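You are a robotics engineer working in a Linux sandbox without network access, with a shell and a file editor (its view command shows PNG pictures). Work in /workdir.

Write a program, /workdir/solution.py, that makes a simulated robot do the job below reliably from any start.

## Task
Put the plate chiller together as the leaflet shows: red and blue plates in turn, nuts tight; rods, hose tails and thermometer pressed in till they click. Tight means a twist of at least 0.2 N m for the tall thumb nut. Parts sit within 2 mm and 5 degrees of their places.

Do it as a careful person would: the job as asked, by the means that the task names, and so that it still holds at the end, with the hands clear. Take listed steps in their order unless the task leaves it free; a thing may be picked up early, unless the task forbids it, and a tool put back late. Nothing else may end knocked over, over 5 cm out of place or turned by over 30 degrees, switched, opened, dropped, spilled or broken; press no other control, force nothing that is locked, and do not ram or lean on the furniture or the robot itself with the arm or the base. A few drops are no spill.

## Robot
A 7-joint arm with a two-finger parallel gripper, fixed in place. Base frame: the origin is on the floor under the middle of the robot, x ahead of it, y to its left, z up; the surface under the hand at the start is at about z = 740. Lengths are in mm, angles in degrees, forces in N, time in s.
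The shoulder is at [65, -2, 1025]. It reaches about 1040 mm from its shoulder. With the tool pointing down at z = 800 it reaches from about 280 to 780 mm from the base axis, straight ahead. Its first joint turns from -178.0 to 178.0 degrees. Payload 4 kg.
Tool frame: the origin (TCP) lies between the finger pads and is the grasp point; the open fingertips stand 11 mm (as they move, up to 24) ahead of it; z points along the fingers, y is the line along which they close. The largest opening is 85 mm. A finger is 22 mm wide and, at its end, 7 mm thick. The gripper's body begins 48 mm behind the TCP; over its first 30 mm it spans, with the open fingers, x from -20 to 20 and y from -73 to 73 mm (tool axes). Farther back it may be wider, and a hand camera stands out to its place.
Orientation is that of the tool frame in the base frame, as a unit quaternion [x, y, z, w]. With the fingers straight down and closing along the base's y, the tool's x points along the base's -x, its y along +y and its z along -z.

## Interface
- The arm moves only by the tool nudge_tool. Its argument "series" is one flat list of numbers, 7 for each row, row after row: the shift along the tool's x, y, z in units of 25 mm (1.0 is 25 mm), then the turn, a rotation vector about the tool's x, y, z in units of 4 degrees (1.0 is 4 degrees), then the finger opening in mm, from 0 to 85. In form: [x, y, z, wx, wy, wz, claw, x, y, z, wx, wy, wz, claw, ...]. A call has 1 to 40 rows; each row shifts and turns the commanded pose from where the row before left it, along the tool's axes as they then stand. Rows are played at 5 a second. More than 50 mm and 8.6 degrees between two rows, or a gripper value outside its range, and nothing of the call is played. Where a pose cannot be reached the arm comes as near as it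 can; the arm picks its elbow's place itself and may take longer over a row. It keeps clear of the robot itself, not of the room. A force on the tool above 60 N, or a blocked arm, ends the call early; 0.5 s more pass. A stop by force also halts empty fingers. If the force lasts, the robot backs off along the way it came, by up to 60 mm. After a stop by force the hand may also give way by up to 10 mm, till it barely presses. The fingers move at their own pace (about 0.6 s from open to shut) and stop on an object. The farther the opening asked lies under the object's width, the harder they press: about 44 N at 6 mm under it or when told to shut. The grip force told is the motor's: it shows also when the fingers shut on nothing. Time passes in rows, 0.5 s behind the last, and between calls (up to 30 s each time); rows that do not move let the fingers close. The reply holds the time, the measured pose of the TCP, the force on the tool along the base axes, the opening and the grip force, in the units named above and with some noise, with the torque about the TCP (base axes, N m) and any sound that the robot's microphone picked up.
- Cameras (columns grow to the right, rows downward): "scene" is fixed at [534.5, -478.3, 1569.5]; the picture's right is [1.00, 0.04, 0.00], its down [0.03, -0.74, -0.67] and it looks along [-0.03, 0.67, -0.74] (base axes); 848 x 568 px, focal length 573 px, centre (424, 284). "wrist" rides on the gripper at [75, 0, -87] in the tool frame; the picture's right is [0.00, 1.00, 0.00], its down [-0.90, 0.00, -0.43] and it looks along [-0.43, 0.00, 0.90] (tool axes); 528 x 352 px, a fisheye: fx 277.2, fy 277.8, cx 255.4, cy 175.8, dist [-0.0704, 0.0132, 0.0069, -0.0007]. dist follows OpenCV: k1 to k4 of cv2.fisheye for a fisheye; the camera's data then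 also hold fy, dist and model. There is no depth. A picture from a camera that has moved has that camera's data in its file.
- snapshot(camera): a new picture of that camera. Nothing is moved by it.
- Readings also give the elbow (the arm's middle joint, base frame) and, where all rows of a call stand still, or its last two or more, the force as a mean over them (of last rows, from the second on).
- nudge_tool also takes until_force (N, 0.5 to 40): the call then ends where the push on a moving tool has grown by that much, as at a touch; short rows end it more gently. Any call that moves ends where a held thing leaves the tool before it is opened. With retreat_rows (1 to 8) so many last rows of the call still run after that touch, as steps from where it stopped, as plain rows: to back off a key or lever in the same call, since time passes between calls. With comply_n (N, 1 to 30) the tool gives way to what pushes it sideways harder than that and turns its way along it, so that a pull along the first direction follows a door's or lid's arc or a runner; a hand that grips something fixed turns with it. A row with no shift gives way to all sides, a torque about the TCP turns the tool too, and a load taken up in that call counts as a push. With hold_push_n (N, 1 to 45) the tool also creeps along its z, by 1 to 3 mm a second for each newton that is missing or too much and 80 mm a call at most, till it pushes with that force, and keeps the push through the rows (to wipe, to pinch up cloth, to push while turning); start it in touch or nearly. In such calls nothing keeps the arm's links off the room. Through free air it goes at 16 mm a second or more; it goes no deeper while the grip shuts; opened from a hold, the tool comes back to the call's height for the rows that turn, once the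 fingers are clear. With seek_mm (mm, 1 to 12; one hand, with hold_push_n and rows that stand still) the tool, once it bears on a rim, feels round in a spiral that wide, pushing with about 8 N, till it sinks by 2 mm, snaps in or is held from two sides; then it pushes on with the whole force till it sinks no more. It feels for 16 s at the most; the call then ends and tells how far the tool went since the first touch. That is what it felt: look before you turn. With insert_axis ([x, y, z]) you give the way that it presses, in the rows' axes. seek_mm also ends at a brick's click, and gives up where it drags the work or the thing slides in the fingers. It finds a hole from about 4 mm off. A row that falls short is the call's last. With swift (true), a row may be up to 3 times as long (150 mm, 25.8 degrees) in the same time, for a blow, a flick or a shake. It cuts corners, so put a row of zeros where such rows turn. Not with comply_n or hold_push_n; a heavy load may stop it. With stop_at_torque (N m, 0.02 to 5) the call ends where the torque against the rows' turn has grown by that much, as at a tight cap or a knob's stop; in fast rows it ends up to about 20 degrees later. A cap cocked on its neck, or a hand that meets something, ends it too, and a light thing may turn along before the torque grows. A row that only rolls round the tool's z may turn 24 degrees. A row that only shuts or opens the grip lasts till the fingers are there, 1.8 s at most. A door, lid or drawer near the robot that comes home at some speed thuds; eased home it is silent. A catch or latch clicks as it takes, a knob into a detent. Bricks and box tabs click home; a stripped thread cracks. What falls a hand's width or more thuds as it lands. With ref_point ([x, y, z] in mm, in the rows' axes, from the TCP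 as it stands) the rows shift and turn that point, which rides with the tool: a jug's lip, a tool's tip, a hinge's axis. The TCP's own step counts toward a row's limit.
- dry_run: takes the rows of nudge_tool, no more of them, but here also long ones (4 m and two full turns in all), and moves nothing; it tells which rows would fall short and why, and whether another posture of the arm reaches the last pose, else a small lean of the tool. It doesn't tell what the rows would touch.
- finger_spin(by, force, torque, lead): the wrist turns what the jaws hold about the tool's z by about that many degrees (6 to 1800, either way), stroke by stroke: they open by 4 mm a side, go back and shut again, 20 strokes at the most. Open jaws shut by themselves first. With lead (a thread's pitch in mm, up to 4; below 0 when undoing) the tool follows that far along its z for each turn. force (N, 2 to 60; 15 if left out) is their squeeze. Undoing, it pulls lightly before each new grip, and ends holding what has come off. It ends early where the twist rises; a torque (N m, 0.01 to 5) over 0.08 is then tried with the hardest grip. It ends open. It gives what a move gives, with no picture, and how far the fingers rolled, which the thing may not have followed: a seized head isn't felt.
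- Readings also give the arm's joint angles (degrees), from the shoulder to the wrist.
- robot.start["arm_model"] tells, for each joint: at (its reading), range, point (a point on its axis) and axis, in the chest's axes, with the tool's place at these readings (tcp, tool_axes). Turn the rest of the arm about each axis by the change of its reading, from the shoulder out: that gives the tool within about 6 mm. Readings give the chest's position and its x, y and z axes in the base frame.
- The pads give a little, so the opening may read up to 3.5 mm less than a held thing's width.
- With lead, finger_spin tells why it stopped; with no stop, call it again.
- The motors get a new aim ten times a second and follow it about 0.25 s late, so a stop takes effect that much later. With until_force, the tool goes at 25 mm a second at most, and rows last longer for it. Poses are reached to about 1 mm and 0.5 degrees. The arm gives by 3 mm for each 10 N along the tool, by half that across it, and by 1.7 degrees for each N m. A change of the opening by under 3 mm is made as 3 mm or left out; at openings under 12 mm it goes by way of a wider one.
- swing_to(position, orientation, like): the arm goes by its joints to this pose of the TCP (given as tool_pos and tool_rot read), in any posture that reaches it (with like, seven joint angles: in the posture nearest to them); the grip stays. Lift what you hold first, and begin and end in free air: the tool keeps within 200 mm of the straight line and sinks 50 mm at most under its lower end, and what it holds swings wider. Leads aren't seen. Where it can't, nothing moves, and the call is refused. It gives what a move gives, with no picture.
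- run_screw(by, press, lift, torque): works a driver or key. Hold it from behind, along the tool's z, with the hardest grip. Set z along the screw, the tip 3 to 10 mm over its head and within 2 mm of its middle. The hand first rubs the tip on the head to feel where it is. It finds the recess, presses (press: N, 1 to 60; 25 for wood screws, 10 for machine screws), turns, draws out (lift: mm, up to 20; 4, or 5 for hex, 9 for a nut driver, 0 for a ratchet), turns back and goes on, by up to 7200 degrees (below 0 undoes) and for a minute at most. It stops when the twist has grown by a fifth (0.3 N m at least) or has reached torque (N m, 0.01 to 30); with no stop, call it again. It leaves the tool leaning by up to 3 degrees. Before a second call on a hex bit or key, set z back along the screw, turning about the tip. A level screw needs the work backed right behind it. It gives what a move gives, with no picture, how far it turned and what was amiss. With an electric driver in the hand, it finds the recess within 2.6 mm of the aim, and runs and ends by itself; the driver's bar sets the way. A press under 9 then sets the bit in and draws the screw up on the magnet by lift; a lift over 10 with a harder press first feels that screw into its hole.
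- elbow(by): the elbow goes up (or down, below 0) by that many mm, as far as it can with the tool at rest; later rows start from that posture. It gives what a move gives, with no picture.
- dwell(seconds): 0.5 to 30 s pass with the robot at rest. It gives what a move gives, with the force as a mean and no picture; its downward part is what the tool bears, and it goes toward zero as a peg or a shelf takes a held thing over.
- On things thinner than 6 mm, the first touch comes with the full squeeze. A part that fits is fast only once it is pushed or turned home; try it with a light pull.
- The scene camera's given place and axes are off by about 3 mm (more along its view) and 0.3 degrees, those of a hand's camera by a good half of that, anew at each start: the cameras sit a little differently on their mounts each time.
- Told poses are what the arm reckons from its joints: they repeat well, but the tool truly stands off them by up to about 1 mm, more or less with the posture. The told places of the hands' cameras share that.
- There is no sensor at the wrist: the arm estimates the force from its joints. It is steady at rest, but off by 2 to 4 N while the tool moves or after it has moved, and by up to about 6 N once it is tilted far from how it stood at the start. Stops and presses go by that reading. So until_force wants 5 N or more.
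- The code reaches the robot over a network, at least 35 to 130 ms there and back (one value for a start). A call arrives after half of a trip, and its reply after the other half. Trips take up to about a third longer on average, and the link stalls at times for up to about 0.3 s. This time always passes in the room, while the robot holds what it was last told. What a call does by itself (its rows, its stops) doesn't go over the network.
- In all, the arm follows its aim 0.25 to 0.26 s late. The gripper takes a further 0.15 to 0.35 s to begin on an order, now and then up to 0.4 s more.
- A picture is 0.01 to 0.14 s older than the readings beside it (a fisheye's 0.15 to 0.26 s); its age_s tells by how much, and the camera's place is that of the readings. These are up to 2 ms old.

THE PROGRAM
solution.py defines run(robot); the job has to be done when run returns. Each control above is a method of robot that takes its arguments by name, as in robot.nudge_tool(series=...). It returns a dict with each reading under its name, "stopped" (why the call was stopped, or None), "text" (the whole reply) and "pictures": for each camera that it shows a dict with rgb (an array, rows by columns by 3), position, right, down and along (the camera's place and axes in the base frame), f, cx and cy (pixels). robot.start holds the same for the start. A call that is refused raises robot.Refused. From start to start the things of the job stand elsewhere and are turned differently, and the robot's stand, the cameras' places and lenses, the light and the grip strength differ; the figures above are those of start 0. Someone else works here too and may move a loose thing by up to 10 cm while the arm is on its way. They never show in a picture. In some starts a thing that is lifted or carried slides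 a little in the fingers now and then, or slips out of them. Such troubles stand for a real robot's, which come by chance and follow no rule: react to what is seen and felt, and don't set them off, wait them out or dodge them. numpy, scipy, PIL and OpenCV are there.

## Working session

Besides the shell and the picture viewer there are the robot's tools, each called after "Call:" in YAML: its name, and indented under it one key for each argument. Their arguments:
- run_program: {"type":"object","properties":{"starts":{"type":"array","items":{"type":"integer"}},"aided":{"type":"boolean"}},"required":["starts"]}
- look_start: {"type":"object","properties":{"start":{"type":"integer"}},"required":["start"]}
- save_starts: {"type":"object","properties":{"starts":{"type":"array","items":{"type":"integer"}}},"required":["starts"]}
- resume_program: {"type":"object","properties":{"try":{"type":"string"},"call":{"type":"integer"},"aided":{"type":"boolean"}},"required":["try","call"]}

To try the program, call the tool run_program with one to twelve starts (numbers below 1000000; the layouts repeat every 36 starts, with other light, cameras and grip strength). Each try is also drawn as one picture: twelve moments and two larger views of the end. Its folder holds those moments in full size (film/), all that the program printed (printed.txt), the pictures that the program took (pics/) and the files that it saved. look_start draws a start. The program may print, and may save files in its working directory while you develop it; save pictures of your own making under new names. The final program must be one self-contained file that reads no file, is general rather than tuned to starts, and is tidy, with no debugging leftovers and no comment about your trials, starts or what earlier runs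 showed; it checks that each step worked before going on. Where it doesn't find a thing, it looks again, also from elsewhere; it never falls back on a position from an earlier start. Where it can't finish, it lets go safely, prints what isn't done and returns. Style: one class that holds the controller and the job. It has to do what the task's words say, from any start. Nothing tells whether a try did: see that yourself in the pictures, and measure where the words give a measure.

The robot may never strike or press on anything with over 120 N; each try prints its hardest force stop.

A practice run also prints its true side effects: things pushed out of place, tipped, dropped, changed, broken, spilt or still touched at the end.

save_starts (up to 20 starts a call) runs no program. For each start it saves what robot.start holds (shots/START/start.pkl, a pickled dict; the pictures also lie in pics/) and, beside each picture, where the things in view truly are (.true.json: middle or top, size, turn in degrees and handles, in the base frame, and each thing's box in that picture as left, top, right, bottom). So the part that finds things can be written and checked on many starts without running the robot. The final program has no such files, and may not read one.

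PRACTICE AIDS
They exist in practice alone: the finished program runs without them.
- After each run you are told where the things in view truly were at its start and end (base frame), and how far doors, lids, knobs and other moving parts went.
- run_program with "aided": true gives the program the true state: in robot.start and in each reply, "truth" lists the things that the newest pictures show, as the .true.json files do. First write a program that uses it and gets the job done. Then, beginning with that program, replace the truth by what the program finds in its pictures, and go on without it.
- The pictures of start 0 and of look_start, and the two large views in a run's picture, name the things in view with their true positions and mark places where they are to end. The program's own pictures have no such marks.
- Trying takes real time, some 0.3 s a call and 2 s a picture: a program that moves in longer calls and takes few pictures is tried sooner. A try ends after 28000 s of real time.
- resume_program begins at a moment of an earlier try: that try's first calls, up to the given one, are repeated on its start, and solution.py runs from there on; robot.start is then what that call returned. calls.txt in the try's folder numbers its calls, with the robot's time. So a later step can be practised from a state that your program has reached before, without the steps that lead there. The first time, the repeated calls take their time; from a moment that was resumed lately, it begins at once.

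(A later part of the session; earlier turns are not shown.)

```bash
cd /workdir; cat dev/src/60_job.py
```

```text
    # ---- Putting together

    def seat_pose(self, holder, place, turned):
        """The tool's pose that has the held part upright at a place on the holder."""
        axes = holder.axes @ yawed(turned) @ self.held_axes.T
        return point_of(holder, *place) - axes @ self.held_at, axes

    def line_up(self, holder, place, entry):
        """Brings the held part to just over where it enters, by sight; gives the tool's pose with the part seated."""
        part = self.held
        self.seat = thing(part.kind, point_of(holder, *place), holder.axes)
        for _ in range(3):
            ways = []
            for turned in range(0, 360, 180 if part.kind in BOXES else 10):
                pos, axes = self.seat_pose(holder, place, turned)
                joints = self.posture(pos, axes)
                if joints is not None:
                    room = 10 if part.kind == 'plate' else self.room(pos, axes, self.opening + 10)
                    ways.append((abs(joints[6]) / 40 - min(room, 10), turned))
            if not ways:
                raise RuntimeError('the chiller is out of reach')
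            turned = min(ways)[1]
            pos, axes = self.seat_pose(holder, place, turned)
            over = max(entry + 18, (CARRY_HEIGHT if part.kind in BOXES else 0) - point_of(holder, *place)[2])
            self.travel(pos + over * UP, axes)
            view = self.look()
            if part.kind != 'rod' or self.held_axes[2, 2] > -0.9:
                self.sight_hold(view)
            if self.sight_chiller(view):
                if part.kind == 'rod':
                    self.feel_hold(0.87 * np.array(place))
                pos, axes = self.seat_pose(holder, place, turned)
                self.move(pos + (entry + 8) * UP, axes, 10)
                miss = (point_of(holder, *place) - part.pos) * [1, 1, 0]
                self.move(self.aim + miss - 4 * UP)
                return self.aim * [1, 1, 0] + pos[2] * UP
        raise RuntimeError('the chiller does not stay in its place')

    def feel_hold(self, place):
        """Measures how far the rod stands out of the fingers by touching the base with it, and the rest by sight."""
        spot, rod = point_of(self.base, *place[:2], 15), self.held
        self.move(self.aim + (spot - rod.pos) * [1, 1, 0], step=10)
        if self.feel(self.aim + spot - rod.pos - 22 * UP, 6.0, 4.0) < 2:
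            raise RuntimeError('the guide rod does not touch the base')
        rod.pos[2] = spot[2]
        self.hold(rod)
        self.move(self.pos + 8 * UP, step=10)
        if self.held_axes[2, 2] > -0.9:
            view, trial = self.look(), copy(rod)
            if self.fit(trial, [view], (3, 3, 0, 2, 2, 0), (8, 5, 3, 2, 2)) > LEAST_MATCH['rod']:
                rod.pos, rod.axes = trial.pos, trial.axes
                self.hold(rod)

    def bear_down(self, force, **options):
        self.press(force, insert_axis=(-UP @ self.aim_axes).tolist(), **options)

    def leave(self, part, holder, place, spare=12):
        """Lets go of a part that is in its place, and lifts the hand clear of it."""
        self.jaws(self.opening + spare)
        turned = heading(part.axes[:, 0] @ holder.axes)
        part.pos, part.axes = point_of(holder, *place), holder.axes @ yawed(180 * round(turned / 180))
        part.fixed = True

    def lies_right(self, part):
        """Whether a picture shows the part level, in its place and at its height on the chiller."""
        view = self.look()
        self.sight_chiller(view)
        trial = thing(part.kind, part.pos, part.axes, part.colour)
        self.fit(trial, [view], (1.5, 1.5, 4, 2, 2, 1) if part.kind in BOXES else (1, 1, 2, 0, 0, 0))
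        slack = 1 if part.kind in BOXES else 1.6
        return (trial.match > LEAST_MATCH[part.kind] / slack and abs(trial.pos[2] - part.pos[2]) < 3 * slack
                and level_distance(trial.pos, part.pos) < 2.5 * slack and angle_between(trial.axes[:, 2], UP) < 3)

    def stack_plate(self, level):
        part, place = self.held, (0, 0, 15 + PLATE_PITCH * level)
        seated = self.line_up(self.base, place, 79 - place[2])
        tips = part.pos[2] - (self.pos[2] - fingertip(self.opening))
        if self.feel(seated + max(-1, tips + 1.5) * UP, 8.0) > 6:
            raise RuntimeError('the gasket plate does not go down the rods')
        self.leave(part, self.base, place, 10)
        self.rise()
        if not self.lies_right(part):
            part.fixed = part.seen = False
            raise RuntimeError('the gasket plate does not lie flat on the stack')

    def lay_cover(self):
        part, place = self.held, (0, 0, 15 + PLATE_PITCH * 8)
        seated = self.line_up(self.base, place, 83 - place[2])
        if self.feel(seated - 2 * UP, 12.0) > 10:
            self.bear_down(14, seek_mm=4)
            if self.feel(np.r_[self.aim[:2], seated[2] - 2], 12.0) > 10:
                raise RuntimeError('the pressure plate does not go over the studs')
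        self.leave(part, self.base, place)
        self.rise(CARRY_HEIGHT + 50)
        if not self.lies_right(part):
            part.fixed = part.seen = False
            raise RuntimeError('the pressure plate does not lie flat on the stack')

    def push_in(self, holder, place, entry):
        """Presses the held rod, hose tail or thermometer into its hole till it clicks."""
        part = self.held
        seated = self.line_up(holder, place, entry)
        self.clicked = False
        if self.feel(seated - 2 * UP, 7.0, 3.0) > entry - 3 and not self.clicked:
            self.bear_down(10, seek_mm=4)
            if self.pos[2] - seated[2] > entry - 5 and not self.clicked:
                raise RuntimeError(f'the {name_of(part.kind, part.colour)} does not find its hole')
        if not self.clicked and self.held_axes[2, 2] < -0.9:
            self.feel(np.r_[self.aim[:2], seated[2] - 9], 22.0, 2.0)
        self.move(np.r_[self.aim[:2], self.pos[2]])
        self.leave(part, holder, place)
        self.rise(surface(part)[:, 2].max() + entry + 30)
        if not self.clicked:
            self.press_home(part, entry)

    def press_home(self, part, entry):
        """Presses on top of a part with shut fingers, where the grip's friction is not enough."""
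        top = np.r_[part.pos[:2], surface(part)[:, 2].max() + fingertip(0)]
        self.jaws(0)
        self.move(top + (entry + 3) * UP, turn(-lean_of(self.aim_axes)) @ self.aim_axes, 10)
        self.feel(top + 3 * UP, 7.0, 3.0)
        self.feel(top - 20 * UP, 40.0, 1.0)
        if not self.clicked and self.pos[2] > top[2] - 4:
            self.bear_down(45)
        proud = self.pos[2] - top[2]
        self.move(top + (entry + 10) * UP)
        if not self.clicked and abs(proud) > 1.5:
            part.fixed = part.seen = False
            part.pos = part.pos + max(proud, 0) * UP
            raise RuntimeError(f'the {name_of(part.kind, part.colour)} did not click')

    def set_nut(self, stud):
        part, place = self.held, (*stud, 65.3)
        seated = self.line_up(self.base, place, 83 - place[2])
        if self.feel(seated - 2 * UP, 6.0, 3.0) > 9:
            self.bear_down(9, seek_mm=4)
            if self.feel(np.r_[self.aim[:2], seated[2] - 2], 6.0, 3.0) > 9:
                raise RuntimeError('the thumb nut does not go over its stud')
        self.leave(part, self.base, place, 9)
        self.rise(TABLE + 126)
        if not self.lies_right(part):
            part.fixed = part.seen = False
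            raise RuntimeError('the thumb nut does not sit on its stud')

    def tighten(self, nut):
        """Screws a nut down stroke by stroke, the last part with the twist watched; tells how far it went round."""
        place, before = self.fingers_on(nut), nut.screwed
        for _ in range(12):
            self.roll(self.joints[6] - 145)
            self.move(place)
            self.jaws(0)
            if not 21 < self.opening < 28:
                raise RuntimeError('the fingers missed the thumb nut')
            self.move(place - 1.2 * UP)
            twists = [0, 0]
            if nut.screwed < 1500:
                self.roll(290)
                nut.screwed += 290
            while nut.screwed > 1500 and self.joints[6] > -135 and min(twists[-2:]) < TIGHT:
                self.roll(24)
                nut.screwed += 24
                twists.append(self.reply['moment'][2])
            self.jaws(34)
            if min(twists[-2:]) > TIGHT + max(0, self.reply['moment'][2]):
                nut.pos = np.r_[nut.pos[:2], self.cover.pos[2] + 10]
                self.rise()
                return nut.screwed - before
        raise RuntimeError('a thumb nut does not get tight')

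    def fingers_on(self, nut):
        """Brings the open fingers round the nut's knob, just above the sockets; gives the tool's place."""
        for _ in range(3):
            over = np.r_[nut.pos[:2], TABLE + 126]
            self.travel(over, facing(heading(over - self.shoulder) + np.clip(self.joints[6], -120, 120)), 36)
            if self.sight_chiller(self.look()):
                place = np.r_[nut.pos[:2], TABLE + 77.7 + fingertip(25)]
                self.move(np.r_[place[:2], self.aim[2] - 4])
                if self.feel(place) < 3:
                    return place
                self.rise()
        raise RuntimeError('the fingers do not get round the thumb nut')

    def attempt(self, step, tries=3):
        """Does a step, and again from a raised hand if it goes amiss."""
        for left in reversed(range(tries)):
            try:
                return step()
            except RuntimeError as problem:
                if not left:
                    raise
                print(f'Trying again: {problem}.')
                self.back_off()

    def fell_into_place(self, part):
        """Whether a part that needs no pressing lies just where it was being brought."""
        if self.seat is None or part.kind not in ('plate', 'cover', 'nut'):
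            return False
        x, y, z = (part.pos - self.seat.pos) @ self.seat.axes
        askew = abs(wrap(heading(part.axes[:, 0] @ self.seat.axes), 180)) if part.kind in BOXES else 0
        return np.hypot(x, y) < 1.8 and abs(z) < 2.5 and max(askew, angle_between(part.axes[:, 2], UP)) < 2.5

    def install(self, kind, colour, put_in_place):
        """Fetches a part and puts it in its place, again if it is lost or does not go in; gives the part."""
        def step():
            if self.held is None:
                for part in filter(self.fell_into_place, self.loose(kind, colour)):
                    part.pos, part.axes, part.fixed = self.seat.pos, self.seat.axes, True
                    return part
                self.fetch(kind, colour)
            part = self.held
            put_in_place()
            return part

        self.seat = None
        return self.attempt(step, 10)

    def back_off(self):
        """Opens fingers that hold nothing, and lifts the hand."""
        if self.held is None and self.reply['gripper_force'] > 5:
            self.jaws(self.opening + 12)
        height = np.clip(self.aim[2] + 15, CARRY_HEIGHT + 40, max(self.aim[2], CARRY_HEIGHT + 120))
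        self.glide([self.eased(np.r_[self.aim[:2], height], self.aim_axes)], 15)

    def fit_rods(self):
        for hole in ROD_HOLES:
            self.install('rod', None, lambda: self.push_in(self.base, (*hole, 3.5), 11.5))

    def fit_plates(self):
        for level in range(8):
            self.install('plate', ('red', 'blue')[level % 2], lambda: self.stack_plate(level))

    def fit_cover(self):
        self.install('cover', None, self.lay_cover)

    def fit_nuts(self):
        nuts = []
        for stud in STUDS:
            nuts.append(self.install('nut', None, lambda: self.set_nut(stud)))
            self.attempt(lambda: self.tighten(nuts[-1]))
        for _ in range(3):
            if max([self.attempt(lambda: self.tighten(nut)) for nut in nuts]) <= 72:
                return

    def fit_tails(self):
        def push_tail():
            free = sockets[self.held.colour]
            self.push_in(self.cover, (*free[-1], 13), 12)
            free.pop()

        self.attempt(self.sight_cover)
        sockets = {colour: list(places) for colour, places in SOCKETS.items()}
        while any(sockets.values()):
            self.install('tail', None, push_tail)

    def fit_thermometer(self):
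        self.install('thermometer', None, lambda: self.push_in(self.cover, (0, 0, 10.5), 17.5))

    def let_go(self):
        """Sets down whatever is still in the hand, and lifts the hand clear."""
        self.back_off()
        if self.held is not None:
            spot = self.free_spots(self.held)[0]
            low = self.pos + np.r_[spot[:2] - centre(self.held)[:2], TABLE - surface(self.held)[:, 2].min()]
            self.travel(low + 30 * UP, self.aim_axes)
            self.feel(low - 3 * UP)
            self.jaws(self.opening + 16)
        self.rise(TABLE + 220)

    def run(self):
        steps = [('finding the kit', lambda: self.attempt(self.survey)), ('guide rods', self.fit_rods), ('gasket plates', self.fit_plates),
                 ('pressure plate', self.fit_cover), ('thumb nuts', self.fit_nuts), ('hose tails', self.fit_tails),
                 ('thermometer', self.fit_thermometer)]
        try:
            while steps:
                steps[0][1]()
                steps.pop(0)
            print('The plate chiller is put together.')
        except (RuntimeError, self.robot.Refused) as problem:
            print(f'Stopped: {problem}. Not done:', ', '.join(name for name, _ in steps))
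        try:
            self.let_go()
        except (RuntimeError, self.robot.Refused) as problem:
            print(f'The hand could not be cleared: {problem}.')


def run(robot):
    ChillerAssembly(robot).run()
```

```bash
cd /workdir; cat dev/devwrap.py dev/mk.sh dev/build.sh dev/ed.py; ls runs | tail -30
```

```text
"""development wrapper: logs calls and keeps pictures"""
import sys,pickle,time,traceback,copy
from chiller import *
np.set_printoptions(precision=1,suppress=True,linewidth=250)
def pose(p): return '%s %s y%.1f t%.1f m%.2f'%(name_of(p.kind,p.colour),p.pos,heading(p.axes[:,0]),angle_between(p.axes[:,2],UP),p.match)
class Dev(ChillerAssembly):
    def __init__(s,robot):
        s.L=open('log.txt','w',buffering=1);s.S=open('shots.pk','wb');s.n=0;s.depth=0;s.t0=time.process_time();s.w0=time.time();s.pending=None
        pickle.dump({k:v for k,v in robot.start.items()},s.S)
        super().__init__(robot)
    def log(s,*a): print('%6.1f'%s.reply['clock'],' '*s.depth,*a,file=s.L)
    def state(s): return copy.deepcopy({k:v for k,v in s.__dict__.items() if k in('parts','base','block','cover','held','held_at','held_axes','mount','table_outline','table_colour','table_sector','aim','aim_axes','claw','pos','axes','opening','joints')})
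    def read(s,r):
        super().read(r)
        x=[l[:110] for l in r.get('text','').split('\n') if l.startswith(('heard','stopped','the tool went')) or 'short' in l]
        x=[l.split(';')[0].replace('the force on the tool changed by as much as was asked','touch') for l in x]
        if x: s.log('   >',s.pos,'F',r['ft_force'],'g',s.opening,x)
    tw=''
    def fit(s,part,*a,**k):
        s.lastfit=part;return super().fit(part,*a,**k)
    def roll(s,a,**k):
        r=super().roll(a,**k);s.tw+=' %s%.2f'%('' if a==24 else '(%.0f)'%a,s.reply['moment'][2]);return r
    def jaws(s,o):
        super().jaws(o)
        if o==34 and s.tw: s.log('twist',s.tw,'| %.2f'%s.reply['moment'][2],s.pos,'j',np.round(s.joints[[2,6]]));s.tw=''
    def develop(s,pic,pos,axes,opening):
        v=super().develop(pic,pos,axes,opening);v.n=s.n
        ok,buf=cv2.imencode('.png',pic['rgb'])
        pickle.dump(dict(pic,rgb=buf,n=s.n,state=s.state(),clock=s.reply['clock']),s.S);s.S.flush();s.n+=1
        return v
def wrapm(name,after=None,before=None):
    f=getattr(ChillerAssembly,name,None)
    if f is None: return
    def g(s,*a,**k):
        if before: s.log(name,before(s,*a,**k))
        s.depth+=1
        try: r=f(s,*a,**k)
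        except RuntimeError as e:
            if not getattr(e,'logged',0): s.log('!!',name,e,s.pos,s.joints);e.logged=1
            raise
        finally: s.depth-=1
        if after: s.log(name+':',after(s,r,*a,**k))
        return r
    setattr(Dev,name,g)
wrapm('survey',lambda s,r:'mount %s cpu %.0f\n'%(s.mount.round(2).tolist(),time.process_time()-s.t0)+'\n'.join('      '+pose(p) for p in s.parts))
wrapm('install',lambda s,r,*a:'done cpu %.0f wall %.0f'%(time.process_time()-s.t0,time.time()-s.w0),lambda s,k,c,*a:(k,c))
wrapm('travel',lambda s,r,p,*a,**k:'%s e%s j%s'%(s.pos,s.pos-p,np.round(s.joints[[2,4,6]])))
wrapm('swing',lambda s,r,*a,**k:'%s'%s.joints)
wrapm('feel',lambda s,r,p,*a,**k:'short %.1f at %s e%s %s'%(r,s.pos,s.pos-p,a))
wrapm('press',lambda s,r,f,*a,**k:'%s %s F%s clicked %s'%(f,s.pos,s.reply['ft_force'],s.clicked))
wrapm('confirm',lambda s,r,p,v,*a:'#%d %s %s'%(v.n,r,pose(p)))
wrapm('search',lambda s,r,p:'#%d %s'%(s.n-1,pose(p)),lambda s,p:pose(p))
wrapm('take',lambda s,r,p,g:'open %.1f F%.0f at %s'%(s.opening,s.reply['gripper_force'],s.held_at),lambda s,p,g:'%s lean %.0f open %.0f cost %.1f'%(pose(p),angle_between(g.axes[:,2],-UP),g.opening,g.cost))
wrapm('sight_hold',lambda s,r,v:'#%d at %s m%.2f tilt %.1f'%(v.n,s.held_at,s.held.match,angle_between(s.held_axes[:,2],-UP)))
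wrapm('lies_right',lambda s,r,p:'%s d%s %s'%(r,s.lastfit.pos-p.pos,pose(s.lastfit)))
wrapm('sight_cover',lambda s,r:'%s | %s'%(pose(s.base),pose(s.cover)))
wrapm('feel_hold',lambda s,r,p:'at %s'%s.held_at)
wrapm('press_home',lambda s,r,p,e:'clicked %s'%s.clicked)
wrapm('plan_turn',lambda s,r,p:'None '+pose(p) if r is None else 'to %s lean %.0f width %.0f cpu %.0f'%(r[1],angle_between(r[2][:,2],-UP),r[0].width,time.process_time()-s.t0))
wrapm('slide',lambda s,r,p,*a:pose(p),lambda s,p,w,l:'%s by %.0f'%(pose(p),l))
wrapm('tighten',lambda s,r,n,*a:'%.0f deg'%r)
wrapm('line_up',lambda s,r,h,p,e:'miss %s'%(point_of(h,*p)-s.held.pos))
for n in ('move','fetch','push_in','stack_plate','lay_cover','set_nut','sight_chiller','look_at','send'): wrapm(n)
def guard(j,f):
    try: f()
    except Exception: traceback.print_exc(file=j.L);traceback.print_exc(limit=-2,file=sys.stdout)
    j.log('END cpu %.0f'%(time.process_time()-j.t0));pickle.dump(dict(n=-1,state=j.state()),j.S);j.S.close();j.L.close()
wrapm('find_anywhere',lambda s,r,p,v,*w:'%s views %s cpu %.0f'%(pose(r)+' s%.2f'%r.score if r else None,[x.n for x in v],time.process_time()-s.t0))
class Drop(Dev):
    """lets parts fall on purpose, to practise finding them again"""
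    P={'rod':.4,'plate':.17,'cover':.4,'nut':.35,'tail':.12,'thermometer':.4}
    armed=False;rng=None;dropped=()
    def travel(s,*a,**k):
        if s.rng is None: s.rng=np.random.default_rng(int(s.robot.start['pictures']['scene']['rgb'].sum())+s.SEED)
        s.armed=s.held is not None and not any(s.held is p for p in s.dropped) and s.rng.random()<s.P[s.held.kind]
        try: return super().travel(*a,**k)
        finally: s.armed=False
    SEED=0
    def send(s,rows,**o):
        if s.armed and len(rows)>5:
            s.armed=False;s.dropped+=(s.held,)
            n=min(len(rows),36);k=int(n*s.rng.uniform(.7 if s.rng.random()<.5 else .1,1))
            s.log('DROP',pose(s.held),'row',k,'of',len(rows))
            rows=[list(r) for r in rows[:k+4]]+[[0]*7]*2
            for r in rows[max(k-2,0):]: r[6]=min(85,s.opening+16)
            s.read(s.robot.nudge_tool(series=[float(v) for r in rows for v in r]))
            lost,s.held=s.held,None;lost.seen=False
            s.jaws(0);s.aim,s.aim_axes=s.pos,s.axes
            raise RuntimeError(f'the {name_of(lost.kind, lost.colour)} was let fall')
        return super().send(rows,**o)
    def attempt(s,step,tries=3): return super().attempt(step,min(tries,5))
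    def tighten(s,nut): return 0
    def install(s,kind,colour,put):
        try: return super().install(kind,colour,put)
        except RuntimeError as e:
            s.log('!! GIVEN UP',kind,e);print('GIVEN UP',kind,e)
            s.let_go()
            bad=[p for p in s.parts if p.kind==kind and not p.fixed and colour in (None,p.colour)]
            bad.sort(key=lambda p:not any(p is q for q in s.dropped))
            s.parts=[p for p in s.parts if p is not bad[0]]
            if kind in('tail','cover','plate'): raise
#!/bin/sh
# mk.sh Dev|Drop : solution.py = program + logging in one file
cd /workdir/dev; sh build.sh
( cat chiller.py; grep -v '^from chiller' devwrap.py; printf 'def run(robot):\n    j=%s(robot);guard(j,j.run)\n' $1 ) > /workdir/solution.py
#!/bin/sh
cat /workdir/dev/src/*.py > /workdir/dev/chiller.py
"""small editing helpers for the source pieces"""
import glob,re
FILES=sorted(glob.glob('/workdir/dev/src/*.py'))
def sub(old,new,count=1):
    hits=[(f,open(f).read()) for f in FILES];hits=[(f,t) for f,t in hits if old in t]
    assert sum(t.count(old) for f,t in hits)==count,(old,[(f,t.count(old)) for f,t in hits])
    for f,t in hits: open(f,'w').write(t.replace(old,new))
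def method(name,new,indent='    '):
    """replace a method (or function with indent='') by new text; '' deletes"""
    for f in FILES:
        t=open(f).read();m=re.search(r'^%sdef %s\(.*?(?=^\n*(%s\S|\S)|\Z)'%(indent,name,indent),t,re.S|re.M)
        if m:
            s=m.start();rest=t[s:].split('\n');n=1
            while n<len(rest) and (rest[n]=='' or rest[n].startswith(indent+' ')): n+=1
            while rest[n-1]=='': n-=1
            tail=rest[n:]
            if not new.strip():
                while tail and tail[0]=='' and len(tail)>1: tail=tail[1:]
            open(f,'w').write(t[:s]+(new.strip('\n')+'\n' if new.strip() else '')+'\n'.join(tail));return
    raise KeyError(name)
015_start22
015_start24
015_start3
015_start6
015_start7
015_start8
016_start10
016_start18
016_start25
016_start26
016_start27
016_start28
016_start3
016_start30
016_start32
016_start33
016_start34
016_start6
017_start36
017_start37
017_start39
017_start40
017_start41
017_start42
017_start43
017_start45
017_start46
017_start49
017_start54
017_start57
```

```bash
cd /workdir; cat dev/src/30_see.py
```

```text
    # ---- Seeing

    def develop(self, picture, pos, axes, opening):
        """A wrist picture with its shades and the pixels that the hand leaves free."""
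        rgb = picture['rgb']
        tone = np.log(cv2.GaussianBlur(rgb.astype(np.float32), (0, 0), 1.0) + 8).reshape(-1, 3)
        colour = np.stack([tone[:, 0] - tone[:, 1], tone[:, 2] - tone[:, 1], tone[:, 1]], 1)
        green = (colour[:, 0] < -0.08) & (colour[:, 1] < 0) & (colour[:, 1] > -0.25) & (colour[:, 2] > 4)
        if green.mean() > 0.05 or self.table_colour is None:
            self.table_colour = np.median(colour[green], 0)
        view = SimpleNamespace(eye=np.array(picture['position']), fx=picture['f'], fy=picture['fy'], cx=picture['cx'],
                               cy=picture['cy'], dist=list(picture['dist']), shades=shades(rgb, self.table_colour),
                               lens=np.array([picture['right'], picture['down'], picture['along']]).T)
        rows, columns = np.indices(rgb.shape[:2])
        view.free = np.uint8(np.hypot(columns - view.cx, rows - view.cy) < 0.97 * view.fx)
        self.paint(view, view.free, [points @ axes.T + pos for points in hand_pieces(round(opening))[:9]], 0)
        return view

    def paint(self, view, image, point_sets, value):
        for points in point_sets:
            hull = cv2.convexHull(np.int32(np.round(project(view, self.mount, points))))
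            cv2.fillConvexPoly(image, hull, value)

    def free_pixels(self, view, covering):
        free = view.free.copy()
        for part in covering:
            self.paint(view, free, [points @ part.axes.T + part.pos for points in pieces(part.kind)], 0)
        return cv2.erode(free, np.ones((3, 3), np.uint8)).astype(np.float32)

    def merged(self, views, shade, points, covering=()):
        """A shade at a sheet of points, merged over the views."""
        total, weights = np.zeros(points.shape[:2], np.float32), np.full(points.shape[:2], 1e-9, np.float32)
        for view in views:
            pixels = np.float32(project(view, self.mount, points))
            ray = camera_pose(view, self.mount)[0] - points
            weight = cv2.remap(self.free_pixels(view, covering), pixels, None, cv2.INTER_LINEAR)
            weight *= (400 * ray[..., 2] / (ray ** 2).sum(-1)) ** 3
            total += weight * cv2.remap(view.shades[shade], pixels, None, cv2.INTER_LINEAR)
            weights += weight
        return total / weights

    def overhead(self, views, shade, height, window, cell, covering=()):
        """A shade on a level plane within the window (x, y, x, y)."""
        return self.merged(views, shade, plane(window, height, cell), covering)

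    def measure_lines(self, part, view, reach, covering):
        """Where the picture shows the part's lines: their points, directions across, places that way, clearness."""
        eye = camera_pose(view, self.mount)[0]
        lines = outline(part, eye)
        local = np.concatenate([line[0] for line in lines])
        index = np.concatenate([np.full(len(line[0]), i) for i, line in enumerate(lines)])
        points = local @ part.axes.T + part.pos
        pixels = project(view, self.mount, points)
        along = project(view, self.mount, points + np.concatenate([line[1] for line in lines]) @ part.axes.T) - pixels
        across = unit(along) @ [[0, 1], [-1, 0]]
        sight = points + unit(eye - points) * np.r_[1.5, 3:90:4][:, None, None]
        seen = (sample(self.free_pixels(view, covering), pixels) > 0.9) & (gap(sight, part).min(0) > -0.25)
        for other in self.parts:
            if other is not part and other is not self.held and level_distance(other.pos, part.pos) < 130:
                seen &= gap(sight, other).min(0) > -1.0
        steps = np.arange(-reach - 0.5, reach + 0.6, 0.5)
        zoom = max(1.0, 190 / np.linalg.norm(eye - centre(part)))
        probes = pixels[:, None] + zoom * steps[:, None] * across[:, None]
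        strength = np.zeros(probes.shape[:2])
        for shade, cord in {line[2:] for line in lines}:
            use = seen & np.isin(index, [i for i, line in enumerate(lines) if line[2:] == (shade, cord)])
            side = across[use, None] * (max(1.5, 2.5 * view.fx / np.linalg.norm(eye - part.pos)) if cord else 1.0)

            def rise(name):
                return sample(view.shades[name], probes[use] - side) - sample(view.shades[name], probes[use] + side)

            if cord:
                image = view.shades[shade]
                strength[use] = (2 * sample(image, probes[use]) - sample(image, probes[use] - side)
                                 - sample(image, probes[use] + side))
            elif shade == 'any':
                strength[use] = np.sqrt(rise('light') ** 2 + 4 * rise('u') ** 2 + 4 * rise('v') ** 2)
            else:
                strength[use] = rise(shade)
        inner = strength[:, 1:-1]
        peaks = (inner >= strength[:, :-2]) & (inner > strength[:, 2:])
        best = np.argmax(peaks * np.sqrt(np.maximum(inner, 0)) * np.exp(-(steps[1:-1] / reach) ** 2), 1) + 1
        rows = np.arange(len(best))
        before, peak, after = (strength[rows, best + i] for i in (-1, 0, 1))
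        offset = steps[best] + 0.25 * np.clip((after - before) / (2 * peak - before - after + 1e-9), -1, 1)
        clear = np.clip(peak / 0.15 - 0.2, 0, 1) * peaks[rows, best - 1]
        return local[seen], across[seen] / zoom, (offset + (pixels * across).sum(1) / zoom)[seen], clear[seen]

    def fit(self, part, views, doubt=(5, 5, 0, 0, 0, 5), reach=(5, 3, 2, 2), covering=(), riders=(), calibrate=False):
        """Shifts and turns the part and its riders, each way within its doubt, till their lines lie on the pictures'."""
        scale = np.r_[doubt, np.array([3, 3, 3, 0.3, 0.3, 0.3]) * calibrate]
        group = [(member, member.pos, member.axes) for member in (part, *riders)]
        hub, mount, loose = centre(part), self.mount, np.flatnonzero(scale)

        def shifted(points, change):
            return hub + change[:3] * scale[:3] + (points - hub) @ turn(change[3:6] * scale[3:6]).T

        def misses(change):
            lens = mount + change[6:] * scale[6:]
            return np.concatenate([(project(view, lens, shifted(points, change)) * across).sum(1) - found
                                   for view, points, across, found, _ in lines])

        change, part.match = np.zeros(12), 0.0
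        for pixels in reach:
            lines = [(view, local @ axes.T + pos, *rest) for view, (member, pos, axes) in product(views, group)
                     for local, *rest in [self.measure_lines(member, view, pixels, covering)]]
            clear = np.concatenate([line[4] for line in lines])
            if len(clear) < 12:
                return 0.0
            miss = misses(change)
            slopes = np.stack([(misses(change + 0.01 * np.eye(12)[i]) - miss) / 0.01 for i in loose], 1)
            step = np.zeros(len(loose))
            for _ in range(5):
                weight = 0.4 * clear / (1 + ((miss + slopes @ step) / (0.3 * pixels)) ** 2) ** 2
                step = -np.linalg.solve(slopes.T * weight @ slopes + np.eye(len(loose)),
                                        slopes.T * weight @ miss + change[loose])
            change[loose] += step
            self.mount = mount + change[6:] * scale[6:]
            for member, pos, axes in group:
                member.pos, member.axes = shifted(pos, change), turn(change[3:6] * scale[3:6]) @ axes
        part.match = float(np.sum(clear * np.exp(-(misses(change) / 0.9) ** 2)) / (len(clear) + 6))
        return part.match

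    def views_of(self, place, views, count=3):
        """The nearest views that show the place."""
        showing = [view for view in views if sample(view.free, project(view, self.mount, place[None]))[0]]
        return sorted(showing, key=lambda view: np.linalg.norm(camera_pose(view, self.mount)[0] - place))[:count]

    def candidates(self, kind, colour, views, window, covering, count, rest, support):
        """Places where the part's shade has its shape: score, place, heading."""
        tilt, anchor = rest
        cell = 3.0 if kind in ('base', 'block', 'cover') else 2.0

        def lying(yaw):
            return resting(kind, np.zeros(2), yawed(yaw) @ turn([0, tilt, 0]), support, colour, anchor)

        image = self.overhead(views, SHADES.get(kind, colour), point_of(lying(0), 0, 0, anchor)[2], window, cell, covering)
        best, best_yaw = np.zeros(image.shape, np.float32), np.zeros(image.shape)
        for yaw in range(0, 180, 4) if kind in BOXES else range(0, 360, 20) if tilt % 180 else [0]:
            score = cv2.filter2D(image, -1, stencil(lying(yaw), cell), borderType=cv2.BORDER_CONSTANT)
            best_yaw[score > best] = yaw
            best = np.maximum(best, score)
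        best *= self.on_table(window, cell)
        for _ in range(count):
            _, score, _, (column, row) = cv2.minMaxLoc(best)
            if score > LEAST_SCORE[kind]:
                yield score, window[:2] + cell * np.array([column, row]), best_yaw[row, column]
            cv2.circle(best, (column, row), int((60 if kind in BOXES else 20) / cell), 0, -1)

    def find(self, kind, colour, views, window, count=1, rests=None, support=TABLE, covering=None):
        """Up to so many parts of a kind in the window that are not known yet, best first."""
        covering = self.parts if covering is None else covering
        found = []
        for tilt, anchor in rests or RESTS[kind]:
            round_from_above = kind not in BOXES and not tilt % 180
            turns = 1 if round_from_above else {'block': 2, 'rod': 2, 'tail': 2, 'nut': 8, 'thermometer': 12}.get(kind, 1)
            shifts = {'block': (0, -12, 12), 'rod': (0, -8, 8)}.get(kind, (0,))
            for score, place, yaw in self.candidates(kind, colour, views, window, covering, count + 1, (tilt, anchor), support):
                near = self.views_of(np.r_[place, support + 15], views)
                trials = [resting(kind, place + shift * yawed(yaw)[:2, 0], yawed(yaw + 360 * i / turns) @ turn([0, tilt, 0]),
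                                  support, colour, anchor) for i, shift in product(range(turns), shifts)]
                for part in trials if near else []:
                    if kind == 'thermometer':
                        self.fit(part, near, (5, 5, 0, 0, 0, 15), (8, 5, 3), covering)
                    self.fit(part, near, (4, 4, 0, 0, 0, 0 if round_from_above else 10), covering=covering)
                part = max(trials, key=lambda trial: trial.match)
                part.score = score
                if part.match > LEAST_MATCH[kind] and not self.is_known(part):
                    found.append(part)
        result = []
        for part in sorted(found, key=lambda part: -part.score * part.match):
            if all(level_distance(centre(part), centre(other)) > (50 if kind in BOXES else 18) for other in result):
                result.append(part)
        return result[:count]

    def fit_askew(self, part, views):
        """Fits a part that may lie at any height and slant."""
        self.fit(part, views, (6, 6, 8, 10, 10, 10), (8, 5, 3) if part.kind in BOXES else (5, 3))
        return self.fit(part, views, (2, 2, 3, 4, 4, 4), (3, 2, 2))

    def is_known(self, part):
        return any(other.kind == part.kind and other.colour == part.colour
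                   and np.linalg.norm(centre(other) - centre(part)) < 6 for other in self.parts)

    def unexplained(self, view, part):
        """The view with the part's tint only: blind off the table and where a known thing shows that tint too."""
        tint, layers = TINTS.get(part.kind, part.colour), []
        for other in self.parts:
            for index, points in enumerate(pieces(other.kind)):
                ground = BLIND if other.kind in ALIKE[tint] or other.colour == tint and other.kind != 'rack' else PLAIN
                if other.kind in SIMILAR[tint] and index < len(BOXES[other.kind]):
                    ground = SIMILAR_GROUND
                layers.append((points @ other.axes.T + other.pos, ground))
        border = np.linspace(self.table_outline, np.roll(self.table_outline, -1, 0), 30, axis=1).reshape(-1, 2)
        pixels = project(view, self.mount, border @ np.eye(2, 3) + TABLE * UP)
        grounds = cv2.erode(cv2.fillPoly(np.zeros_like(view.free), [np.int32(pixels)], PLAIN), np.ones((7, 7)))
        for points, ground in sorted(layers, key=lambda layer: layer[0][:, 2].max()):
            self.paint(view, grounds, [points], ground)
        similar = cv2.dilate(np.uint8(grounds * view.free == SIMILAR_GROUND), np.ones((5, 5))) > 0
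        shade, light = view.shades[tint].copy(), view.shades['light'][similar]
        if similar.any():
            light = light / np.median(light)
            finer = {'grey': (light - 1.2) / 0.4, 'wood': view.shades['brass'][similar] * (light > 0.5)}
            shade[similar] *= np.clip(finer.get(tint, 1), 0, 1)
        return SimpleNamespace(**{**vars(view), 'shades': {'tint': shade, 'all': np.ones_like(shade)},
                                  'free': cv2.erode(view.free * (grounds != BLIND), np.ones((3, 3)))})

    def stands_out(self, part, views):
        """How much more of the unexplained tint there is on the part than beside it."""
        def share(points):
            tint, seen = (self.merged(views, shade, (points @ part.axes.T + centre(part))[None]).mean() for shade in ('tint', 'all'))
            return tint / (0.8 * seen + 0.2)

        inside, beside, _ = probes(part.kind, part.colour)
        return share(inside) - 0.7 * share(beside)

    def blots(self, part, views, window):
        """The places in the window that show most of the unexplained tint."""
        size = np.abs(probes(part.kind, part.colour)[0]).max()
        image = np.max([gaussian_filter(self.overhead(views, 'tint', TABLE + height, window, 4.0), size / 10)
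                        for height in (10, 40, 70)], 0) * self.on_table(window, 4.0)
        least = max(0.4 * image.max(), 0.01)
        for _ in range(3):
            _, score, _, spot = cv2.minMaxLoc(image)
            if score > least:
                yield window[:2] + 4.0 * np.array(spot)
            cv2.circle(image, spot, int(size / 3), 0, -1)

    def hunt(self, part, views, place):
        """Poses near the place, at any height and slant, in which the part covers the tint and is clear of the rest."""
        inside, beside, body = probes(part.kind, part.colour)
        size, cell, random = np.abs(body).max(), 3.0, np.random.default_rng(part.searches)
        grid = np.stack([plane(around(place, 1.4 * size + 20), z, cell) for z in np.arange(TABLE - 6, TABLE + 135, cell)], 2)
        tint = np.stack([self.merged(views, 'tint', grid[:, :, level]) for level in range(grid.shape[2])], 2)
        solid = grid[..., 2] < TABLE - 1
        for other in self.parts:
            if level_distance(other.pos, place) < 2 * size + 200:
                solid |= np.logical_or.accumulate(gap(grid, other)[..., ::-1] < -1.5, 2)[..., ::-1]

        def mean_at(volume, points):
            index = np.int32(np.round((hubs[..., None, :] + points @ np.swapaxes(axes, -1, -2) - grid[0, 0, 0]) / cell))
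            x, y, z = np.moveaxis(np.clip(index, 0, np.array(volume.shape)[[1, 0, 2]] - 1), -1, 0)
            return volume[y, x, z].mean(-1)

        count = 6000
        angles = np.c_[random.uniform(0, 360, count), random.choice([tilt for tilt, _ in RESTS[part.kind]], count),
                       random.uniform(0, 360, count) * random.integers(0, 2, count)]
        axes = Rotation.from_euler('ZYX', angles, degrees=True).as_matrix()[:, None]
        hubs = np.c_[random.normal(place, size / 5 + 3, (count, 2)), TABLE + random.uniform(0, 100, count)][:, None]
        for share, keep in ((0.25, 100), (0.2, 60), (0.15, 40), (0.1, 24), (0.07, 16), (0.05, 10), (0.03, 8), (0.02, 8)):
            soft = gaussian_filter(tint, 0.4 * share * size / cell)
            scores = mean_at(soft, inside) - 0.7 * mean_at(soft, beside) - 2 * soft.max() * mean_at(solid, body)
            best = np.argsort(-scores.max(1))[:keep]
            hubs, axes = (poses[best, scores[best].argmax(1), None] for poses in (hubs, axes))
            steps = random.normal(0, 1, (keep, 40, 6)) * np.linspace(0, 0.6 * share, 40)[:, None]
            hubs = hubs + steps[..., :3] * (size + 20)
            axes = Rotation.from_rotvec(1.5 * steps[..., 3:].reshape(-1, 3)).as_matrix().reshape(keep, 40, 3, 3) @ axes
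        flips = [np.eye(3)] + [turn([180, 0, 0])] * (part.kind != 'cover')
        trials = [thing(part.kind, hub - pose @ flip @ middle(part.kind), pose @ flip, part.colour)
                  for hub, pose in zip(hubs[:, 0], axes[:, 0]) for flip in flips]
        if part.kind in ('nut', 'thermometer'):
            trials += [self.settled(resting(part.kind, hubs[0, 0], yawed(yaw) @ turn([0, tilt, 0]), TABLE))
                       for tilt in (0, 42, 80, 180) for yaw in (range(0, 360, 30) if tilt % 180 else [0])]
        return trials

    def settled(self, part):
        """The part, raised from the table to where it would come to rest on the things there."""
        points = surface(part) + np.arange(0, 110, 1.5)[:, None, None] * UP
        blocked = np.any([(gap(points, other) < -1).mean(1) > 0.04 for other in self.parts if other.kind != 'leaflet'], 0)
        part.pos = part.pos + 1.5 * np.flatnonzero(np.r_[True, blocked])[-1] * UP
        return part

    def contact(self, part):
        """How far the part would float, and how far be inside other things; an upright one may stand in a hole or round a pin."""
        points = surface(part)
        near = [other for other in self.parts if level_distance(other.pos, part.pos) < 300]
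        gaps = np.min([points[:, 2] - TABLE] + [gap(points, other) for other in near], 0)
        floating = min([gaps.min()] + [gap(surface(other), part).min() for other in near])
        return floating, -np.percentile(gaps, 30 if part.axes[2, 2] > 0.97 else 0)

    def on_table(self, window, cell):
        mask = np.zeros(plane(window, 0, cell).shape[:2], np.uint8)
        cv2.fillConvexPoly(mask, np.int32((self.table_outline - window[:2]) / cell), 1)
        return cv2.dilate(mask, np.ones((7, 7), np.uint8))

    def find_table(self, views):
        window = around(self.shoulder, 1000)
        green = np.uint8(self.overhead(views, 'table', TABLE, window, 5.0) > 0.6)
        green = cv2.morphologyEx(cv2.morphologyEx(green, cv2.MORPH_OPEN, np.ones((3, 3))), cv2.MORPH_CLOSE, np.ones((9, 9)))
        border = max(cv2.findContours(green, cv2.RETR_EXTERNAL, cv2.CHAIN_APPROX_NONE)[0], key=cv2.contourArea)
        self.table_outline = cv2.convexHull(border)[:, 0] * 5.0 + window[:2]

    def table_window(self):
        return np.r_[self.table_outline.min(0) - 30, self.table_outline.max(0) + 30]

    def find_leaflet(self, views):
        """The leaflet, by its lower edge: a long pale strip with the table before it and at both ends."""
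        window, cell = self.table_window(), 4.0
        pale = self.overhead(views, 'grey', TABLE + 8, window, cell)
        green = self.overhead(views, 'table', TABLE + 8, window, cell)
        grid = np.stack(np.meshgrid(*[np.arange(-62, 63) * cell] * 2), -1)
        best = (0, None)
        for yaw in range(0, 360, 2):
            x, y = np.moveaxis(grid @ yawed(yaw)[:2, :2], -1, 0)
            strip = (abs(x) < 210) & (y > 2) & (y < 26)
            front = (abs(x) < 210) & (y < -2) & (y > -18)
            ends = (abs(x) > 216) & (abs(x) < 240) & (abs(y) < 20)
            score = (cv2.filter2D(pale, -1, np.float32(strip / strip.sum()))
                     * cv2.filter2D(green, -1, np.float32(front / front.sum() + 0.5 * ends / ends.sum())))
            _, top, _, spot = cv2.minMaxLoc(score)
            if top > best[0]:
                best = top, thing('leaflet', np.r_[window[:2] + cell * np.array(spot), TABLE], yawed(yaw) @ turn([-28.7, 0, 0]))
        leaflet = best[1]
        leaflet.score = best[0]
        self.fit(leaflet, self.views_of(leaflet.pos, views), (8, 8, 0, 0, 0, 3), (8, 5, 3, 2))
        return leaflet
```

```bash
cd /workdir; cat dev/src/40_look.py
```

```text
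    # ---- Looking about

    def look(self):
        self.read(self.robot.dwell(seconds=0.5))
        return self.develop(self.robot.snapshot(camera='wrist')['pictures']['wrist'], self.pos, self.axes, self.opening)

    def look_at(self, place, twist=0, distance=220.0, aside=0.0):
        """A picture of the place from above, with the camera's side turned about that far from outwards."""
        azimuth = heading(place - self.shoulder)
        leaflets = [part for part in self.parts if part.kind == 'leaflet']
        for farther, turned, lean in sorted(product((0, 60, 120), range(-135, 136, 45), (0, 15, 30, 45)),
                                            key=lambda way: way[0] + abs(way[1] - twist) + 2 * way[2]):
            axes = facing(azimuth + turned, lean)
            eye = place - axes @ ((distance + farther) * np.array([-0.24, 0, 0.97]) + [0, aside, 0])
            pos = self.within_reach(eye - axes @ CAMERA_AT, axes)
            if (np.linalg.norm(pos + axes @ CAMERA_AT - eye) < 50 and self.posture(pos, axes) is not None
                    and self.room(pos, axes, 85, self.load()) > 20 and pos[2] > TABLE + 90
                    and all(gap(np.linspace(place, eye, 80), leaflet).min() > 5 for leaflet in leaflets)):
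                self.travel(pos, axes, None if self.held else 85)
                return self.look()
        raise RuntimeError('there is no free view of the place')

    def sector(self):
        """The directions from the arm's column between which the scene camera shows the green table."""
        view = self.robot.start['pictures']['scene']
        angles, radii = np.meshgrid(np.arange(-170, 171.0), np.arange(250, 800, 10.0))
        points = self.shoulder * [1, 1, 0] + np.stack([radii * np.cos(np.radians(angles)), radii * np.sin(np.radians(angles)),
                                                       np.full_like(radii, TABLE)], -1)
        x, y, z = np.moveaxis((points - view['position']) @ np.array([view['right'], view['down'], view['along']]).T, -1, 0)
        pixels = np.stack([x, y], -1) * view['f'] / np.maximum(z, 1e-3)[..., None] + [view['cx'], view['cy']]
        red, green, blue = (sample(cv2.blur(view['rgb'][..., i].astype(np.float32), (3, 3)), pixels) for i in range(3))
        table = cv2.erode(np.uint8((green > 1.12 * red) & (green > 1.03 * blue) & (green > 30)), np.ones((3, 3))) > 0
        return np.percentile(angles[table], [1, 99]) if table.sum() > 500 else np.array([-80.0, 80.0])

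    def overview(self, shift=0.0):
        """Pictures of the whole table from high up, in an outer and an inner arc."""
        low, high = self.table_sector
        views = []
        for out, height, lean, angles in ((630, 1180, 28, np.linspace(high - 18, low + 18, 4)),
                                          (400, 1150, 18, np.linspace(low + 28, high - 28, 3))):
            for angle in angles + shift:
                axes = facing(angle, lean)
                pos = self.shoulder * [1, 1, 0] + yawed(angle) @ [out, 0, height] - axes @ CAMERA_AT
                if self.table_outline is None and not views:
                    self.swing(pos, axes)
                self.travel(pos, axes, None if self.held else 85)
                views.append(self.look())
        return views

    def survey(self):
        """Finds the leaflet and the kit, and how the wrist camera sits on its mount."""
        self.table_sector = self.sector()
        self.base = self.block = self.cover = None
        views = self.overview()
        self.find_table(views)
        self.parts = [self.find_leaflet(views)]
        for shift in (12, -12, None):
            if self.cover is None and not self.take_stock(views, KIT[:1]):
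                views += self.calibrate()
            missing = self.take_stock(views)
            if not missing or shift is None:
                break
            views += self.overview(shift)
        if missing:
            print('Not seen so far:', ', '.join(missing))
        if self.base is None or self.cover is None:
            raise RuntimeError('the base or the pressure plate is not to be seen')

    def take_stock(self, views, kit=KIT):
        """Adds the parts of the kit that are not known yet; tells which are still missing."""
        missing = []
        for kind, colour, count in kit:
            def lacking():
                return count - sum(part.kind == kind and part.colour == colour for part in self.parts)

            self.parts += self.in_block(kind, views)[:lacking()]
            for rests in (RESTS.get(kind)[:1], RESTS[kind]):
                if lacking():
                    self.parts += self.find(kind, colour, views, self.table_window(), lacking(), rests,
                                            RACK_TOP if kind == 'plate' else TABLE)
            if lacking():
                missing.append(name_of(kind, colour))
            elif kind in ('base', 'block', 'cover'):
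                setattr(self, kind, next(part for part in self.parts if part.kind == kind))
        self.parts = [part for part in self.parts if part.kind != 'rack']
        for colour in SOCKETS:
            plates = [part for part in self.parts if part.kind == 'plate' and part.colour == colour]
            if plates:
                ends = max(product(plates, plates), key=lambda pair: level_distance(pair[0].pos, pair[1].pos))
                self.parts.append(resting('rack', (ends[0].pos + ends[1].pos) / 2, plates[0].axes, TABLE, colour))
        return missing

    def in_block(self, kind, views):
        """The rods or the thermometer that stand in holes of the block and are not known yet, best first."""
        found = [thing(kind, point_of(self.block, *hole), self.block.axes) for hole in BLOCK_HOLES.get(kind, []) if self.block]
        for part in found:
            near = self.views_of(centre(part), views)
            if near:
                self.fit(part, near, (1.5, 1.5, 0, 0, 0, 0) if kind == 'rod' else (4, 4, 1, 2, 2, 0))
        return sorted((part for part in found if part.match > LEAST_MATCH[kind] and not self.is_known(part)),
                      key=lambda part: -part.match)

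    def calibrate(self):
        """Looks at the pressure plate from three sides; what the views disagree on is the camera's offset."""
        for _ in range(3):
            views = [self.look_at(self.cover.pos, twist, distance) for twist, distance in ((-90, 215), (0, 280), (90, 215))]
            mount = self.mount
            if self.fit(self.cover, views, reach=(8, 6, 4, 3, 2, 2), calibrate=True) > 0.5:
                return views
            self.mount = mount
            self.search(self.cover)
        raise RuntimeError('the views of the pressure plate do not agree')

    def confirm(self, part, view, riders=()):
        """Sharpens the place of the part and its riders from a new picture, if it is still about where it was."""
        before = thing(part.kind, part.pos, part.axes)
        round_from_above = abs(part.axes[2, 2]) > 0.99 and part.kind not in BOXES
        doubt = (3, 3, 0, 0, 0, 0 if round_from_above else 1 if riders else 4)
        for reach in ((5, 3, 2, 2), (10, 7, 4, 3, 2, 2)):
            match = self.fit(part, [view], doubt, reach, [self.held] if self.held else [], riders)
            if match > LEAST_MATCH[part.kind] and np.linalg.norm(part.pos - before.pos) < 6:
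                return True
            self.carry_along(part, before, riders)
        return False

    def search(self, part):
        """Finds a part that was moved or dropped: round its last place, else on the whole table; then from close by."""
        place = np.r_[centre(part)[:2], TABLE + 15]
        self.parts = [other for other in self.parts if other is not part]
        try:
            views = self.views_round(place, (-70, 70), 290)
            found = self.find_anywhere(part, views, around(place, 230), min(0.12 + 0.06 * part.searches, 0.3))
            if found is None:
                views += self.overview(part.searches % 3 * 8 - 8)
                found = self.find_anywhere(part, views, self.table_window(), 0.05)
            if found is not None and (found.score < 0.35 or part.searches or level_distance(centre(found), place) > 60):
                place = centre(found)
                views = self.views_round(place, (-100, 0, 100), 250 if part.kind in BOXES else 205)
                found = self.find_anywhere(part, views, around(place, 130 if part.kind in BOXES else 70), 0.1)
            if found is None:
                part.pos = part.pos + 120 * yawed(137 * part.searches)[:, 0]
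                raise RuntimeError(f'a {name_of(part.kind, part.colour)} is not to be seen')
            lift = 0 if found.axes[2, 2] > 0.97 else np.clip(self.contact(found)[1], 0, 3)
            part.pos, part.axes, part.match, part.seen = found.pos + lift * UP, found.axes, found.match, True
        finally:
            part.searches += 1
            self.parts.append(part)

    def views_round(self, place, twists, distance):
        """Pictures of a place from several sides, as far as the camera gets there."""
        views = []
        for twist in twists:
            try:
                views.append(self.look_at(place, twist, distance))
            except RuntimeError:
                self.back_off()
        return views

    def find_anywhere(self, part, views, window, least):
        """The best find of a lost part: on the table or a rack, in a hole, or anyhow on other things."""
        kind, colour = part.kind, part.colour
        if self.block is not None:
            self.refind_block(views)
        odd = [self.unexplained(view, part) for view in views]
        found = self.find(kind, colour, views, window, 2) + self.in_block(kind, views)
        found += self.find(kind, colour, views, window, 2, support=RACK_TOP, covering=[]) if kind == 'plate' else []
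        trials = [copy(trial) for trial in found]
        if self.seat is not None and self.seat.kind == kind:
            trials += [thing(kind, self.seat.pos + rise * UP, self.seat.axes, colour) for rise in (0, 6)]
        for place in self.blots(part, odd, window):
            near = self.views_of(np.r_[place, TABLE + 40], odd, 4)
            trials += self.hunt(part, near, place) if near else []
        for trial in found:
            trial.match *= 1.2
        for trial in trials:
            near = self.views_of(centre(trial), views, 4)
            if near and self.fit_askew(trial, near) > 0.8 * LEAST_MATCH[kind]:
                found.append(trial)
        for trial in found:
            trial.score = trial.match * self.stands_out(trial, odd) / max(1, max(self.contact(trial)) / 3)
        found = [trial for trial in found if trial.score > least and not self.is_known(trial)]
        return max(found, key=lambda trial: trial.score, default=None)

    def refind_block(self, views):
        others = [part for part in self.parts if part.kind == 'leaflet']
        for block in self.find('block', None, views, around(self.block.pos, 230), covering=others):
            self.carry_along(self.block, block, [part for part in self.parts if part.kind in BLOCK_HOLES and not part.fixed
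                                                 and gap(part.pos + UP, self.block) < 0])

    def carry_along(self, holder, now, riders):
        """Moves the holder to its new pose, and what rides on it likewise."""
        rotation, origin = turn(turn_vector(now.axes @ holder.axes.T)), holder.pos
        for part in [holder] + [rider for rider in riders if rider is not holder]:
            part.pos, part.axes = now.pos + rotation @ (part.pos - origin), rotation @ part.axes

    def sight_chiller(self, view):
        """Sharpens where the chiller stands; if it is not there any more, finds it again and tells so."""
        riders = [part for part in self.parts if part.fixed]
        showing = [part for part in riders if part.kind in ('cover', 'nut')]
        before = thing('base', self.base.pos, self.base.axes)
        there = self.confirm(self.base, view, showing)
        now = thing('base', self.base.pos, self.base.axes)
        self.carry_along(self.base, before, showing)
        if not there:
            views = [self.look_at(self.base.pos, 0, 330, aside) for aside in (-120, 120)]
            covering = [part for part in self.parts if part.kind == 'leaflet']
            found = self.find('base', None, views, around(now.pos, 280), covering=covering)
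            if not found:
                raise RuntimeError('the base is not to be seen')
            now = found[0]
            now.axes = now.axes @ yawed(0 if now.axes[:, 0] @ before.axes[:, 0] > 0 else 180)
        self.carry_along(self.base, now, riders)
        return there

    def sight_cover(self):
        """Measures from two sides how the pressure plate lies on the stack."""
        views = [self.look_at(self.cover.pos, twist, 200) for twist in (-90, 90)]
        if self.sight_chiller(views[0]):
            self.fit(self.base, views, (2, 2, 0, 0, 0, 1), riders=[self.cover])
            self.fit(self.base, views, (1, 1, 0, 0, 0, 1))
            self.fit(self.cover, views, (1.5, 1.5, 2, 0, 0, 1))

    def sight_hold(self, view):
        """Measures how the part sits in the fingers, where it may have slid down."""
        part = self.held
        doubt = HOLD_DOUBT[part.kind]
        trials = [thing(part.kind, part.pos - slide * UP, part.axes, part.colour) for slide in range(0, 19, 3)]
        for trial in trials:
            self.fit(trial, [view], doubt)
        best = max(trials, key=lambda trial: trial.match - 0.002 * np.linalg.norm(trial.pos - part.pos))
        part.match = best.match
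        if best.match > 0.2:
            part.pos, part.axes = best.pos, best.axes
            self.hold(part)
```

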